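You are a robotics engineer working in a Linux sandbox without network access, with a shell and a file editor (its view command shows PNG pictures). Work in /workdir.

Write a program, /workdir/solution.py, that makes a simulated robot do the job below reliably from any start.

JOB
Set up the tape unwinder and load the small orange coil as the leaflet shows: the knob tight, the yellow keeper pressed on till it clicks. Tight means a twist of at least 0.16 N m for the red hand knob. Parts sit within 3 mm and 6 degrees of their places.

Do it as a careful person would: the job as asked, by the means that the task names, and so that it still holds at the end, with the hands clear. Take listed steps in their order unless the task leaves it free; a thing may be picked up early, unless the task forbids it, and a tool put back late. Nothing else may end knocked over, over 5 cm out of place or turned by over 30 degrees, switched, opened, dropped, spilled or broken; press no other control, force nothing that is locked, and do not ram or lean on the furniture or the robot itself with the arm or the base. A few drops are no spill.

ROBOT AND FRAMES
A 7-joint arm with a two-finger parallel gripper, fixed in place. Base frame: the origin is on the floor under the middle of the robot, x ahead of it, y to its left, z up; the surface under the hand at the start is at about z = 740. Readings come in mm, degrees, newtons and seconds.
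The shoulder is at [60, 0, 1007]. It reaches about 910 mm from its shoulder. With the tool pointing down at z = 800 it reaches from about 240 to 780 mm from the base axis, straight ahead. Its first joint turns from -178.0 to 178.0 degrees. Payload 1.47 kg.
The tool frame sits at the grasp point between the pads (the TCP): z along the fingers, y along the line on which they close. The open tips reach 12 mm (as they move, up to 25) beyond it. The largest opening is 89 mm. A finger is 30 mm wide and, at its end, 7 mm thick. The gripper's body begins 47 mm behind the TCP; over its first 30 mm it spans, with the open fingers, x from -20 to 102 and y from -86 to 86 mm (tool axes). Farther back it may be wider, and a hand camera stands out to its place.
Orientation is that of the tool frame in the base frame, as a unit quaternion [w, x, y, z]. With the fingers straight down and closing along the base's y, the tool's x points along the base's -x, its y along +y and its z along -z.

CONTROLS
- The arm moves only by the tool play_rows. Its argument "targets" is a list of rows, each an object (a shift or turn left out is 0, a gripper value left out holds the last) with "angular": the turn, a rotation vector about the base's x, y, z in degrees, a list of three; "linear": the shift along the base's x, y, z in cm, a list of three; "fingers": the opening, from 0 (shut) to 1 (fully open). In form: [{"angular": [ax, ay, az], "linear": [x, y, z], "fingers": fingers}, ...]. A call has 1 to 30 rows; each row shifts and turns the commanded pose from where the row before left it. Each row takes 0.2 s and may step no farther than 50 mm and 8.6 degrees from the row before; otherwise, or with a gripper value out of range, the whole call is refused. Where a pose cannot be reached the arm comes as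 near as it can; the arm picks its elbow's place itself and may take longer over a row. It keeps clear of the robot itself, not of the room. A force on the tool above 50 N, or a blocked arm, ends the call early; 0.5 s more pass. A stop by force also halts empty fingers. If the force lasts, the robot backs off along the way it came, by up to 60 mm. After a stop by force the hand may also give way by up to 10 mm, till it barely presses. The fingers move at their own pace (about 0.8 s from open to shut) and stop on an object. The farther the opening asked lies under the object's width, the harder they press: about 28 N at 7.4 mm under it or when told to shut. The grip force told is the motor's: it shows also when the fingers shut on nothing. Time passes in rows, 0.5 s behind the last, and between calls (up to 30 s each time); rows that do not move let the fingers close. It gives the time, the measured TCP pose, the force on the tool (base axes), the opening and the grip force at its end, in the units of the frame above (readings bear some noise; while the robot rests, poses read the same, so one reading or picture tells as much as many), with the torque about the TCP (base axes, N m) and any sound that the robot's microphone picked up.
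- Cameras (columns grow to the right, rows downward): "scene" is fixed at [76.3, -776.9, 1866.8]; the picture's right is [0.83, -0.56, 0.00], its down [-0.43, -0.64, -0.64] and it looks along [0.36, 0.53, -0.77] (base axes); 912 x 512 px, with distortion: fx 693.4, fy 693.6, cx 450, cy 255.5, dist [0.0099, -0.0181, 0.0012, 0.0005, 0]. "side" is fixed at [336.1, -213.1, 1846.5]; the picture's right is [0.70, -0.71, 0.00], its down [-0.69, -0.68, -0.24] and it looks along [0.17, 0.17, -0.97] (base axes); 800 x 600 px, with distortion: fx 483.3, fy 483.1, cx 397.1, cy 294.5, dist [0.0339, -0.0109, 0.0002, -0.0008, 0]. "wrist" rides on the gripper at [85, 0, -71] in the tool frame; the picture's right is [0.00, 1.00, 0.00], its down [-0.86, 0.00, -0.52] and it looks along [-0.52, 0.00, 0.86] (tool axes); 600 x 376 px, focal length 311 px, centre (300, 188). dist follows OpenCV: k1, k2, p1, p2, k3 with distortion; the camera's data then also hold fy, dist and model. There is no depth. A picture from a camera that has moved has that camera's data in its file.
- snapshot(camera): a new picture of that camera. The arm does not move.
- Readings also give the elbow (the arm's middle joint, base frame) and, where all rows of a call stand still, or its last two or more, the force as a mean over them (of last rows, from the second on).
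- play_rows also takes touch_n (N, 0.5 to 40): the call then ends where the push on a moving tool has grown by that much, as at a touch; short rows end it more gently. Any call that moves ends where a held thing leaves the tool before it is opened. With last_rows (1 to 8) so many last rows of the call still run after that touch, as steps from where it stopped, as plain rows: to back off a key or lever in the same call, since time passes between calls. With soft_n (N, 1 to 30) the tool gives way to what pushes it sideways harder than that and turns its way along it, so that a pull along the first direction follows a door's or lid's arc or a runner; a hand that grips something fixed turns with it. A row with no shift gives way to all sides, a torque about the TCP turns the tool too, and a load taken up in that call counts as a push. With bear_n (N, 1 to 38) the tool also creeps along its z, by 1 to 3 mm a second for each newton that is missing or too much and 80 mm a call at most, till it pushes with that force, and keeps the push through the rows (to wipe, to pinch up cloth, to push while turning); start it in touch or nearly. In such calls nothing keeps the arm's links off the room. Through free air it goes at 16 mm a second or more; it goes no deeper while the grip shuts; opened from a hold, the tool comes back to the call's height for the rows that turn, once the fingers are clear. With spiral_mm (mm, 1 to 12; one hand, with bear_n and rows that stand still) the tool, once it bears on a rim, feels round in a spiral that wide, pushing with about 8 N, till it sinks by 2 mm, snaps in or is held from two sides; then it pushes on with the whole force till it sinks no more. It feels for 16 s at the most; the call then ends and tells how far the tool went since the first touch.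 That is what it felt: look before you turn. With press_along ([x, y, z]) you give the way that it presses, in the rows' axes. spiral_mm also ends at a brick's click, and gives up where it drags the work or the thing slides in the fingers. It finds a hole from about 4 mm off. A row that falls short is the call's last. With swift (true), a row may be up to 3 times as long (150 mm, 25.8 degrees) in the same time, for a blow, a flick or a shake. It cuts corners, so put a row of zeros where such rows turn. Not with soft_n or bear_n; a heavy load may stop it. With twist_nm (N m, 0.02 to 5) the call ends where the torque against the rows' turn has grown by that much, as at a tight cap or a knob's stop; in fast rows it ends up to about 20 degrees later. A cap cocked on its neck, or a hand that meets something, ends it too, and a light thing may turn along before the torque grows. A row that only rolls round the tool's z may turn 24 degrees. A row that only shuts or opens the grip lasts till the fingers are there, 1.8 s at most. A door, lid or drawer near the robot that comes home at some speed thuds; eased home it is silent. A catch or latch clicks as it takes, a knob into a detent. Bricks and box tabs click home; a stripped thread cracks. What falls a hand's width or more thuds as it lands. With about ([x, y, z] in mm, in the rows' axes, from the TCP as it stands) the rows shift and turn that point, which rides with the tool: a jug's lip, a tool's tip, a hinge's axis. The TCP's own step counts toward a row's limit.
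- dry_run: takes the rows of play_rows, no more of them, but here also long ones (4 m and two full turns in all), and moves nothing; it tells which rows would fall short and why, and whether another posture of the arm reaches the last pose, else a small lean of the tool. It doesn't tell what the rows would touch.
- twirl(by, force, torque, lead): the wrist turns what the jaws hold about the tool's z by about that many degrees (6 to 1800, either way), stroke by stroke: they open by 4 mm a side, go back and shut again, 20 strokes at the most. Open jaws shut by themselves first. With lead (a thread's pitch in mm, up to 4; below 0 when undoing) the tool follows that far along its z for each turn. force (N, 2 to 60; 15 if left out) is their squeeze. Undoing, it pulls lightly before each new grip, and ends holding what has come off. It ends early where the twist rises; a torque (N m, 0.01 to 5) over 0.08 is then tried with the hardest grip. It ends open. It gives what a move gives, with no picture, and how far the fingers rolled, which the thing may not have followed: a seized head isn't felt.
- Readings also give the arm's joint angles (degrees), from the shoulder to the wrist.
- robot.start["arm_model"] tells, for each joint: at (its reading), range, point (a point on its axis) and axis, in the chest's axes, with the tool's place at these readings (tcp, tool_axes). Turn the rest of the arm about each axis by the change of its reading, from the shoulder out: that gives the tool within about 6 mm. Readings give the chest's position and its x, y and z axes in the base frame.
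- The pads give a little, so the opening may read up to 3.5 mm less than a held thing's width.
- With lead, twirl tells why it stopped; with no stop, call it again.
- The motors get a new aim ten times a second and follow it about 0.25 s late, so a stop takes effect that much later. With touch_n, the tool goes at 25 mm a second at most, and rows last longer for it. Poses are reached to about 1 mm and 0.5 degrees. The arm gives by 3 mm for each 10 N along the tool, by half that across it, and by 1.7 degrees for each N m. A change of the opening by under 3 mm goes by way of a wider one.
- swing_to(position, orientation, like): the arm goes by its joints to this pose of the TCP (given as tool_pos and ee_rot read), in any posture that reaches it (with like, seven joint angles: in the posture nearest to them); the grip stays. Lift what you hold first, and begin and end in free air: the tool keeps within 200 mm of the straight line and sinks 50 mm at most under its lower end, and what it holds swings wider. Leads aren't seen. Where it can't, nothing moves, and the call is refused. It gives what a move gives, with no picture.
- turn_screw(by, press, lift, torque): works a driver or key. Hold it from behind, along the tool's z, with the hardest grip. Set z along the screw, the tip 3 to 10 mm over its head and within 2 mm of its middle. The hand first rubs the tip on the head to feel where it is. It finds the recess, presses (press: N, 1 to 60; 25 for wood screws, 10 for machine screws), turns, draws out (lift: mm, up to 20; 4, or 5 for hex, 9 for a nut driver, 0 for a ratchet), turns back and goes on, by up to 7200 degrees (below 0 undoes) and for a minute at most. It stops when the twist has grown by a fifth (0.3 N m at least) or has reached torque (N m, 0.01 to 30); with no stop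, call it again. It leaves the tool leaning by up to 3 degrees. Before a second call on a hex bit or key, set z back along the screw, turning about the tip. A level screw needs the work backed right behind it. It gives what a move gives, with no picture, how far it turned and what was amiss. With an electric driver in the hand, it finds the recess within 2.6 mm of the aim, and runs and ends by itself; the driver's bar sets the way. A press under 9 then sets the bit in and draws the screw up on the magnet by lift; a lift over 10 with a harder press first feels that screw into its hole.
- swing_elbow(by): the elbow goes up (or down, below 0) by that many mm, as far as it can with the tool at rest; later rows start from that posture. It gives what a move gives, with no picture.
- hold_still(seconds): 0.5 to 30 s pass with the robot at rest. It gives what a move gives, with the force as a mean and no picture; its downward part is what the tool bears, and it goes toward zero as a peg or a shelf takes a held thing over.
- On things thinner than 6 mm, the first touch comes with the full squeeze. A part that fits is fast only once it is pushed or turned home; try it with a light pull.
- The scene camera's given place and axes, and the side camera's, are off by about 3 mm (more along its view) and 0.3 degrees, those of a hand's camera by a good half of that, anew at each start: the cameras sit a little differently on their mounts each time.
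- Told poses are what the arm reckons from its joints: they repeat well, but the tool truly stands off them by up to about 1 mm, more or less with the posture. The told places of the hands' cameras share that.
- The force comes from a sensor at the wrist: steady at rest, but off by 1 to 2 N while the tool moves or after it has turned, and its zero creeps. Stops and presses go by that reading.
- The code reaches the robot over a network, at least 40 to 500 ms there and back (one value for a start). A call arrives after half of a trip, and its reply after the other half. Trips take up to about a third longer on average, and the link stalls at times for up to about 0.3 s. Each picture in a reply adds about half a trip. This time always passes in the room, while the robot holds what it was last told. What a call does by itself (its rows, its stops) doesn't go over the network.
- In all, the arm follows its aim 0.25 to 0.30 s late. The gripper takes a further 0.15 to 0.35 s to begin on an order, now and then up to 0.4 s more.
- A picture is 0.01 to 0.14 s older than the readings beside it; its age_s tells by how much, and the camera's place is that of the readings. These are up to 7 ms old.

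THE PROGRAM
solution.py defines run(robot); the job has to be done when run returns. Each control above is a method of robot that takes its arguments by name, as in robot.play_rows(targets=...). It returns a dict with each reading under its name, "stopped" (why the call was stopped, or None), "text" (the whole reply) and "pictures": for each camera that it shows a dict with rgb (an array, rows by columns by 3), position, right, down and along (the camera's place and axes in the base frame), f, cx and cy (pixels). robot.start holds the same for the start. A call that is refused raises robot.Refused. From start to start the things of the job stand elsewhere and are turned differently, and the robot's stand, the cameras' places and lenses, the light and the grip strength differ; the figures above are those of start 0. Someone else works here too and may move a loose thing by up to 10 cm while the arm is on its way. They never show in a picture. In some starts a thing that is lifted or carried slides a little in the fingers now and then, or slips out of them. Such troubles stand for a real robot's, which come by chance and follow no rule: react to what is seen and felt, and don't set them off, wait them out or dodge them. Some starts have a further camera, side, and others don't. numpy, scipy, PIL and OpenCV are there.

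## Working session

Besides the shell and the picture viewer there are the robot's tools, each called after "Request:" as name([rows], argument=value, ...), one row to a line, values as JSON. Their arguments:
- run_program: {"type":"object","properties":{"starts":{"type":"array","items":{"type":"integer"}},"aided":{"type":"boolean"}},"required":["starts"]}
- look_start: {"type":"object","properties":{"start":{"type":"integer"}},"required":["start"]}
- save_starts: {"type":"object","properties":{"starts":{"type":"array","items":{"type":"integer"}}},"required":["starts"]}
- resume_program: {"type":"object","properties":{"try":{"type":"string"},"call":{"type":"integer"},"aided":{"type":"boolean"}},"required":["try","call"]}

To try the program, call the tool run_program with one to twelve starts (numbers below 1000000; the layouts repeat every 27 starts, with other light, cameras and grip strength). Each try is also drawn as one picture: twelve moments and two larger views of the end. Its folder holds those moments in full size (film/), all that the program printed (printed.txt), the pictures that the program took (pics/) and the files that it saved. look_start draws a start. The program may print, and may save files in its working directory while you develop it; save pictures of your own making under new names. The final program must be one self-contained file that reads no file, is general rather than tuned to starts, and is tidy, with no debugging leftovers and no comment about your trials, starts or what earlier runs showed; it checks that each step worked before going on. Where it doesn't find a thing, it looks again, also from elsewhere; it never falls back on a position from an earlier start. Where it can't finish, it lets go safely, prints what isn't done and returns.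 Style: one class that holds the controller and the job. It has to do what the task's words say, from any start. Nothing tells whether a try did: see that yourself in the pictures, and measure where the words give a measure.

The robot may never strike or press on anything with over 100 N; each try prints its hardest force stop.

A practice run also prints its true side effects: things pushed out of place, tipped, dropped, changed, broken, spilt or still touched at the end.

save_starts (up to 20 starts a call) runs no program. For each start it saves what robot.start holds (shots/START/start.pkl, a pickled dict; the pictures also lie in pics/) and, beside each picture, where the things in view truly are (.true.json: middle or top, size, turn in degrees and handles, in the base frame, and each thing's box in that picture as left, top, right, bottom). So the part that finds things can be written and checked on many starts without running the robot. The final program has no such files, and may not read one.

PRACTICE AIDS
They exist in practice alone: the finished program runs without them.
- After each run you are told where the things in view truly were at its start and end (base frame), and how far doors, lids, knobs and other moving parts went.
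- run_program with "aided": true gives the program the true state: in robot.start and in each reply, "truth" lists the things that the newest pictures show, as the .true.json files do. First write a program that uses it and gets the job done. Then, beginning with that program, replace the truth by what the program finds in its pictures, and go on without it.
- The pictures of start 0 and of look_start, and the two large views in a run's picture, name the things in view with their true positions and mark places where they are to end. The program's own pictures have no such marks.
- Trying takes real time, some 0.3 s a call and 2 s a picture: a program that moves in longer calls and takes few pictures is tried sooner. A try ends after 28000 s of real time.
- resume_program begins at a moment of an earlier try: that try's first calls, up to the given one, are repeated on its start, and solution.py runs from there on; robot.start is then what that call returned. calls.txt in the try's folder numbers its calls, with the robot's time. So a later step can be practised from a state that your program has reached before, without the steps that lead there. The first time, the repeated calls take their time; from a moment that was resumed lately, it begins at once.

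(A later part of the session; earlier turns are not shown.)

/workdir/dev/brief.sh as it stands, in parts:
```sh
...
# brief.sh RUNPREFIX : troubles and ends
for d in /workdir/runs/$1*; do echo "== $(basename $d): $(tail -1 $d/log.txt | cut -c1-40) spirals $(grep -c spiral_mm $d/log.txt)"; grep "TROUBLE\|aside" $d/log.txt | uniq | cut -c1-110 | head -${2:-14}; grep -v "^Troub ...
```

Request:
run_program(starts=[136,137,138,139,140,141,142])

```text
start 136: the program ran to its end; ended at 621 s after 299 calls; force stops 0; side effects: none; picture: runs/033_start136/film.png
truly, at the start (base frame, mm): thrust bearing middle [703.0, -112.0, 748.0], turned -9.0 degrees; coil plate middle [635.0, 277.0, 758.0], turned 8.0 degrees; centring pin middle [646.0, -456.0, 757.0], turned -151.0 degrees; centring pin middle [326.0, -382.0, 757.0], turned -86.0 degrees; centring pin middle [471.0, -208.0, 757.0], turned 34.0 degrees; small orange tape coil middle [700.0, -270.0, 751.0], turned 169.0 degrees; three-armed coil retainer middle [511.0, 537.0, 749.0], turned -124.0 degrees; white guide roller middle [353.0, -118.0, 755.0], turned -56.0 degrees; white guide roller middle [453.0, -151.0, 755.0], turned -165.0 degrees; red hand knob middle [379.0, -6.0, 749.0], turned -106.0 degrees; yellow roller keeper middle [765.0, -74.0, 747.0], turned 160.0 degrees
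truly, at the end (base frame, mm): thrust bearing middle [560.0, 40.0, 760.0], turned 8.0 degrees; coil plate middle [560.0, 40.0, 786.0], turned 30.0 degrees; centring pin middle [537.0, 81.0, 785.0], turned -121.0 degrees; centring pin middle [607.0, 40.0, 785.0], turned -25.0 degrees; centring pin middle [537.0, 0.0, 785.0], turned 124.0 degrees; small orange tape coil middle [561.0, 40.0, 787.0], turned -93.0 degrees; three-armed coil retainer middle [552.0, 26.0, 813.0], turned 150.0 degrees; white guide roller middle [573.0, -109.0, 787.0], turned -42.0 degrees; white guide roller middle [547.0, -109.0, 787.0], turned -166.0 degrees; red hand knob middle [560.0, 40.0, 832.0], turned -81.0 degrees; yellow roller keeper middle [560.0, -110.0, 810.0], turned 90.0 degrees; leaflet middle [923.0, 1.0, 873.0], turned -90.0 degrees
The job is done.

start 137: the program ran to its end; ended at 839 s after 451 calls; force stops 0; side effects: none; picture: runs/033_start137/film.png
truly, at the start (base frame, mm): thrust bearing middle [771.0, -317.0, 748.0], turned -115.0 degrees; coil plate middle [674.0, -19.0, 758.0], turned -32.0 degrees; centring pin middle [625.0, -242.0, 757.0], turned 67.0 degrees; centring pin middle [645.0, -295.0, 747.0], turned -93.0 degrees; centring pin middle [448.0, -410.0, 757.0], turned -163.0 degrees; small orange tape coil middle [677.0, -572.0, 751.0], turned 116.0 degrees; three-armed coil retainer middle [662.0, 305.0, 749.0], turned -158.0 degrees; white guide roller middle [557.0, -396.0, 755.0], turned -53.0 degrees; white guide roller middle [439.0, -321.0, 755.0], turned 123.0 degrees; red hand knob middle [446.0, -189.0, 749.0], turned -76.0 degrees; yellow roller keeper middle [689.0, -191.0, 747.0], turned -92.0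 degrees
truly, at the end (base frame, mm): thrust bearing middle [560.0, -160.0, 760.0], turned -127.0 degrees; coil plate middle [560.0, -160.0, 786.0], turned -90.0 degrees; centring pin middle [537.0, -119.0, 785.0], turned 52.0 degrees; centring pin middle [537.0, -201.0, 785.0], turned 132.0 degrees; centring pin middle [607.0, -160.0, 785.0], turned -133.0 degrees; small orange tape coil middle [560.0, -160.0, 787.0], turned 92.0 degrees; three-armed coil retainer middle [552.0, -174.0, 813.0], turned 149.0 degrees; white guide roller middle [548.0, -310.0, 787.0], turned -8.0 degrees; white guide roller middle [573.0, -310.0, 787.0], turned 152.0 degrees; red hand knob middle [560.0, -160.0, 832.0], turned -86.0 degrees; yellow roller keeper middle [560.0, -310.0, 810.0], turned -90.0 degrees; leaflet middle [929.0, -200.0, 873.0], turned -90.0 degrees
The job is done.

start 138: the program ran to its end; ended at 594 s after 284 calls; force stops 0; side effects: none; picture: runs/033_start138/film.png
truly, at the start (base frame, mm): thrust bearing middle [680.0, -330.0, 748.0], turned -77.0 degrees; coil plate middle [409.0, 19.0, 758.0], turned -143.0 degrees; centring pin middle [523.0, -354.0, 757.0], turned -37.0 degrees; centring pin middle [571.0, -620.0, 757.0], turned 78.0 degrees; centring pin middle [422.0, -264.0, 757.0], turned 108.0 degrees; small orange tape coil middle [727.0, -482.0, 751.0], turned 75.0 degrees; three-armed coil retainer middle [571.0, 335.0, 749.0], turned 178.0 degrees; white guide roller middle [587.0, -367.0, 755.0], turned 157.0 degrees; white guide roller middle [448.0, -153.0, 755.0], turned -110.0 degrees; red hand knob middle [698.0, 73.0, 749.0], turned -120.0 degrees; yellow roller keeper middle [414.0, -458.0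, 747.0], turned 62.0 degrees
truly, at the end (base frame, mm): thrust bearing middle [560.0, -110.0, 760.0], turned -59.0 degrees; coil plate middle [560.0, -110.0, 786.0], turned 149.0 degrees; centring pin middle [537.0, -69.0, 785.0], turned -23.0 degrees; centring pin middle [535.0, -150.0, 785.0], turned 107.0 degrees; centring pin middle [607.0, -111.0, 785.0], turned 123.0 degrees; small orange tape coil middle [561.0, -110.0, 787.0], turned 90.0 degrees; three-armed coil retainer middle [551.0, -124.0, 813.0], turned 149.0 degrees; white guide roller middle [573.0, -260.0, 787.0], turned 172.0 degrees; white guide roller middle [548.0, -260.0, 787.0], turned -125.0 degrees; red hand knob middle [560.0, -110.0, 832.0], turned 161.0 degrees; yellow roller keeper middle [560.0, -260.0, 810.0], turned 90.0 degrees; leaflet middle [868.0, -94.0, 873.0], turned -83.0 degrees
The job is done.

start 139: the program ran to its end; ended at 695 s after 332 calls; force stops 0; side effects: none; picture: runs/033_start139/film.png
truly, at the start (base frame, mm): thrust bearing middle [532.0, -457.0, 748.0], turned -24.0 degrees; coil plate middle [472.0, 256.0, 758.0], turned -92.0 degrees; centring pin middle [348.0, -3.0, 757.0], turned -167.0 degrees; centring pin middle [424.0, 59.0, 757.0], turned 160.0 degrees; centring pin middle [397.0, -403.0, 757.0], turned -54.0 degrees; small orange tape coil middle [645.0, -312.0, 751.0], turned -101.0 degrees; three-armed coil retainer middle [827.0, 384.0, 749.0], turned -156.0 degrees; white guide roller middle [465.0, 45.0, 755.0], turned 30.0 degrees; white guide roller middle [683.0, -466.0, 755.0], turned -45.0 degrees; red hand knob middle [684.0, 281.0, 749.0], turned -135.0 degrees; yellow roller keeper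 middle [322.0, -178.0, 747.0], turned 147.0 degrees
truly, at the end (base frame, mm): thrust bearing middle [560.0, 40.0, 760.0], turned 19.0 degrees; coil plate middle [560.0, 40.0, 786.0], turned -90.0 degrees; centring pin middle [607.0, 40.0, 785.0], turned -167.0 degrees; centring pin middle [536.0, 80.0, 785.0], turned 130.0 degrees; centring pin middle [536.0, -1.0, 785.0], turned 5.0 degrees; small orange tape coil middle [560.0, 39.0, 787.0], turned -90.0 degrees; three-armed coil retainer middle [551.0, 26.0, 813.0], turned 149.0 degrees; white guide roller middle [548.0, -110.0, 787.0], turned 50.0 degrees; white guide roller middle [573.0, -110.0, 787.0], turned -21.0 degrees; red hand knob middle [560.0, 40.0, 832.0], turned -145.0 degrees; yellow roller keeper middle [560.0, -110.0, 810.0], turned -90.0 degrees; leaflet middle [910.0, 46.0, 873.0], turned -86.0 degrees
The job is done.

start 140: the program ran to its end; ended at 724 s after 336 calls; force stops 0; side effects: none; picture: runs/033_start140/film.png
truly, at the start (base frame, mm): thrust bearing middle [388.0, -509.0, 748.0], turned -4.0 degrees; coil plate middle [665.0, 118.0, 758.0], turned 171.0 degrees; centring pin middle [574.0, -399.0, 757.0], turned 33.0 degrees; centring pin middle [737.0, -284.0, 757.0], turned -57.0 degrees; centring pin middle [558.0, -442.0, 757.0], turned 113.0 degrees; small orange tape coil middle [766.0, -453.0, 751.0], turned -62.0 degrees; three-armed coil retainer middle [666.0, 340.0, 749.0], turned -83.0 degrees; white guide roller middle [464.0, -248.0, 755.0], turned -85.0 degrees; white guide roller middle [589.0, -544.0, 755.0], turned 162.0 degrees; red hand knob middle [372.0, 99.0, 749.0], turned 42.0 degrees; yellow roller keeper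 middle [358.0, -110.0, 747.0], turned 166.0 degrees
truly, at the end (base frame, mm): thrust bearing middle [560.0, -60.0, 760.0], turned 54.0 degrees; coil plate middle [560.0, -60.0, 786.0], turned 150.0 degrees; centring pin middle [537.0, -19.0, 785.0], turned 63.0 degrees; centring pin middle [537.0, -100.0, 785.0], turned -58.0 degrees; centring pin middle [607.0, -61.0, 785.0], turned 157.0 degrees; small orange tape coil middle [560.0, -61.0, 787.0], turned -91.0 degrees; three-armed coil retainer middle [577.0, -60.0, 813.0], turned -91.0 degrees; white guide roller middle [573.0, -210.0, 787.0], turned -71.0 degrees; white guide roller middle [547.0, -210.0, 787.0], turned -156.0 degrees; red hand knob middle [560.0, -60.0, 832.0], turned 39.0 degrees; yellow roller keeper middle [560.0, -210.0, 810.0], turned -90.0 degrees; leaflet middle [906.0, -46.0, 873.0], turned -90.0 degrees
Could not place the plate: the fingers did not get hold of the plate.
The job is done.

start 141: the program ran to its end; ended at 743 s after 384 calls; force stops 0; side effects: none; picture: runs/033_start141/film.png
truly, at the start (base frame, mm): thrust bearing middle [408.0, -480.0, 748.0], turned -111.0 degrees; coil plate middle [708.0, 149.0, 758.0], turned 5.0 degrees; centring pin middle [423.0, -239.0, 757.0], turned -129.0 degrees; centring pin middle [690.0, -175.0, 757.0], turned 175.0 degrees; centring pin middle [498.0, -286.0, 757.0], turned -171.0 degrees; small orange tape coil middle [687.0, -345.0, 751.0], turned 68.0 degrees; three-armed coil retainer middle [813.0, 366.0, 749.0], turned 105.0 degrees; white guide roller middle [640.0, -128.0, 755.0], turned -60.0 degrees; white guide roller middle [412.0, -293.0, 755.0], turned 143.0 degrees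; red hand knob middle [398.0, -188.0, 749.0], turned -4.0 degrees; yellow roller keeper middle [712.0, -569.0, 747.0], turned 99.0 degrees
truly, at the end (base frame, mm): thrust bearing middle [560.0, -60.0, 760.0], turned -48.0 degrees; coil plate middle [560.0, -60.0, 786.0], turned 29.0 degrees; centring pin middle [536.0, -100.0, 785.0], turned -86.0 degrees; centring pin middle [607.0, -61.0, 785.0], turned -172.0 degrees; centring pin middle [538.0, -18.0, 785.0], turned -158.0 degrees; small orange tape coil middle [561.0, -59.0, 787.0], turned 89.0 degrees; three-armed coil retainer middle [552.0, -45.0, 813.0], turned 28.0 degrees; white guide roller middle [573.0, -209.0, 787.0], turned -84.0 degrees; white guide roller middle [547.0, -209.0, 787.0], turned -171.0 degrees; red hand knob middle [560.0, -60.0, 832.0], turned 35.0 degrees; yellow roller keeper middle [560.0, -210.0, 810.0], turned 90.0 degrees; leaflet middle [924.0, -191.0, 873.0], turned -90.0 degrees
The job is done.

start 142: the program ran to its end; ended at 594 s after 284 calls; force stops 0; side effects: none; picture: runs/033_start142/film.png
truly, at the start (base frame, mm): thrust bearing middle [378.0, -278.0, 748.0], turned -81.0 degrees; coil plate middle [476.0, 37.0, 758.0], turned -99.0 degrees; centring pin middle [299.0, -409.0, 757.0], turned -131.0 degrees; centring pin middle [424.0, -656.0, 757.0], turned -163.0 degrees; centring pin middle [488.0, -420.0, 757.0], turned -25.0 degrees; small orange tape coil middle [672.0, -543.0, 751.0], turned 151.0 degrees; three-armed coil retainer middle [626.0, 314.0, 749.0], turned 0.0 degrees; white guide roller middle [721.0, -284.0, 755.0], turned 154.0 degrees; white guide roller middle [374.0, -372.0, 755.0], turned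 176.0 degrees; red hand knob middle [711.0, -144.0, 749.0], turned 167.0 degrees; yellow roller keeper middle [718.0, -205.0, 747.0], turned 120.0 degrees
truly, at the end (base frame, mm): thrust bearing middle [560.0, -210.0, 760.0], turned -53.0 degrees; coil plate middle [560.0, -210.0, 786.0], turned -90.0 degrees; centring pin middle [537.0, -169.0, 785.0], turned -87.0 degrees; centring pin middle [537.0, -250.0, 785.0], turned -133.0 degrees; centring pin middle [607.0, -209.0, 785.0], turned 4.0 degrees; small orange tape coil middle [560.0, -210.0, 787.0], turned -91.0 degrees; three-armed coil retainer middle [576.0, -210.0, 813.0], turned -90.0 degrees; white guide roller middle [547.0, -360.0, 787.0], turned -176.0 degrees; white guide roller middle [573.0, -360.0, 787.0], turned -153.0 degrees; red hand knob middle [560.0, -210.0, 832.0], turned 153.0 degrees; yellow roller keeper middle [560.0, -360.0, 810.0], turned 90.0 degrees; leaflet middle [917.0, -249.0, 873.0], turned -90.0 degrees
The job is done.
```

```bash
cd /workdir
cmp solution.py dev/sol_030.py && echo "solution.py = tested file"
grep -c "^class " solution.py; grep -n -i -E "open\(|pickle|truth|\.json|imread|imwrite|start [0-9]|trial|debug|TODO|print\(" solution.py
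python3 -m pyflakes solution.py 2>&1 | head
echo ---; for d in runs/03[0-3]_start*; do grep -H "Could not" $d/printed.txt | sed 's/runs\/03._//; s/\/printed.txt//'; done
echo ---; grep -l "The job is done" runs/03[0-3]_start*/printed.txt | wc -l
```

```text
solution.py = tested file
1
1586:                print(f"Could not {name}: {error}.")
1592:        print(f"Not done: {', '.join(name for name, _ in steps)}." if steps else "The job is done.")
python3.13: No module named pyflakes
---
start118:Could not place the plate: the plate slipped out of the fingers.
start118:Could not place the pin: the pin slipped out of the fingers.
start118:Could not place the coil: the fingers did not get hold of the coil.
start121:Could not place the plate: the fingers did not get hold of the plate.
start124:Could not place the pin: the pin is not where it was.
start125:Could not place the bearing: the fingers did not get hold of the bearing.
start127:Could not place the pin: the pin slipped out of the fingers.
start127:Could not place the retainer: the fingers did not get hold of the retainer.
start131:Could not place the plate: the fingers did not get hold of the knob.
start134:Could not place the plate: the fingers did not get hold of the plate.
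start140:Could not place the plate: the fingers did not get hold of the plate.
---
27
```

```bash
cd /workdir; for d in runs/*; do if [ ! -f $d/log.txt ] && [ -f $d/printed.txt ]; then n=$(basename $d | cut -c1-3); if [ "$n" -ge 11 ] && [ "$n" -lt 30 ]; then echo "$d: $(tail -1 $d/printed.txt | cut -c1-100)"; fi; fi; done
```

```text
runs/011_start0: [([560.0, -110.0, 810.0], -90.0, 0, [803.0, 817.0])]
runs/012_start11: go cmd [532.71  83.35 930.  ] err [0.49 0.75 0.  ] [ 0.13 -0.22 -0.02] F [3.0, 0.0, -3.1] T [0.07, 0
runs/012_start16: go cmd [532.71  83.35 930.  ] err [ 0.59  0.05 -0.3 ] [-0.21 -0.25 -0.24] F [-0.2, 0.1, -0.3] T [-0.
runs/012_start18: go cmd [532.71  83.35 930.  ] err [-0.21  1.35 -0.6 ] [ 0.    0.   -0.24] F [-0.6, -0.3, -0.1] T [0.
runs/012_start2: go cmd [532.71  83.35 930.  ] err [0.09 0.75 0.  ] [ 0.    0.   -0.24] F [-0.1, 0.3, 0.0] T [-0.05, 
runs/012_start21: go cmd [532.71  83.35 930.  ] err [ 0.09  0.75 -0.7 ] [ 0.    0.   -0.13] F [-2.3, 0.1, 0.0] T [-0.0
runs/012_start22: go cmd [532.71  83.35 930.  ] err [ 0.69  0.55 -0.7 ] [-0.23 -0.02  0.1 ] F [0.4, -0.2, 0.3] T [0.03
runs/012_start23: go cmd [532.71  83.35 930.  ] err [ 0.59  0.65 -0.6 ] [ 0.12 -0.1   0.1 ] F [0.2, -0.2, -0.2] T [-0.
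runs/012_start24: go cmd [532.71  83.35 930.  ] err [-0.21  0.85 -0.8 ] [-0.1  -0.12 -0.24] F [0.1, -0.4, -0.1] T [0.0
runs/012_start4: go cmd [532.71  83.35 930.  ] err [-0.11  0.65  0.3 ] [-0.1  -0.12 -0.02] F [-1.1, -1.2, 0.8] T [0.2
runs/012_start6: go cmd [532.71  83.35 930.  ] err [ 0.39  1.45 -1.  ] [ 0.    0.   -0.02] F [1.5, 2.2, -1.3] T [-0.3
runs/012_start8: go cmd [532.71  83.35 930.  ] err [-0.01  0.35 -1.1 ] [-0.1  -0.12 -0.36] F [-3.0, 7.3, 0.8] T [-1.1
runs/012_start9: go cmd [532.71  83.35 930.  ] err [-0.11 -0.35  0.4 ] [-0.11 -0.01 -0.24] F [0.7, 0.3, 0.0] T [-0.06
runs/026_start100: The job is done.
runs/026_start101: The job is done.
runs/026_start102: The job is done.
runs/026_start103: The job is done.
runs/026_start104: The job is done.
runs/026_start105: The job is done.
runs/026_start106: The job is done.
runs/026_start107: The job is done.
runs/027_start108: The job is done.
runs/027_start109: Not done: find the bearing again, place the bearing, place the plate, place the pin, place the pin, 
runs/027_start110: The job is done.
runs/027_start111: The job is done.
runs/027_start112: The job is done.
runs/027_start113: The job is done.
runs/027_start114: The job is done.
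runs/027_start115: The job is done.
```

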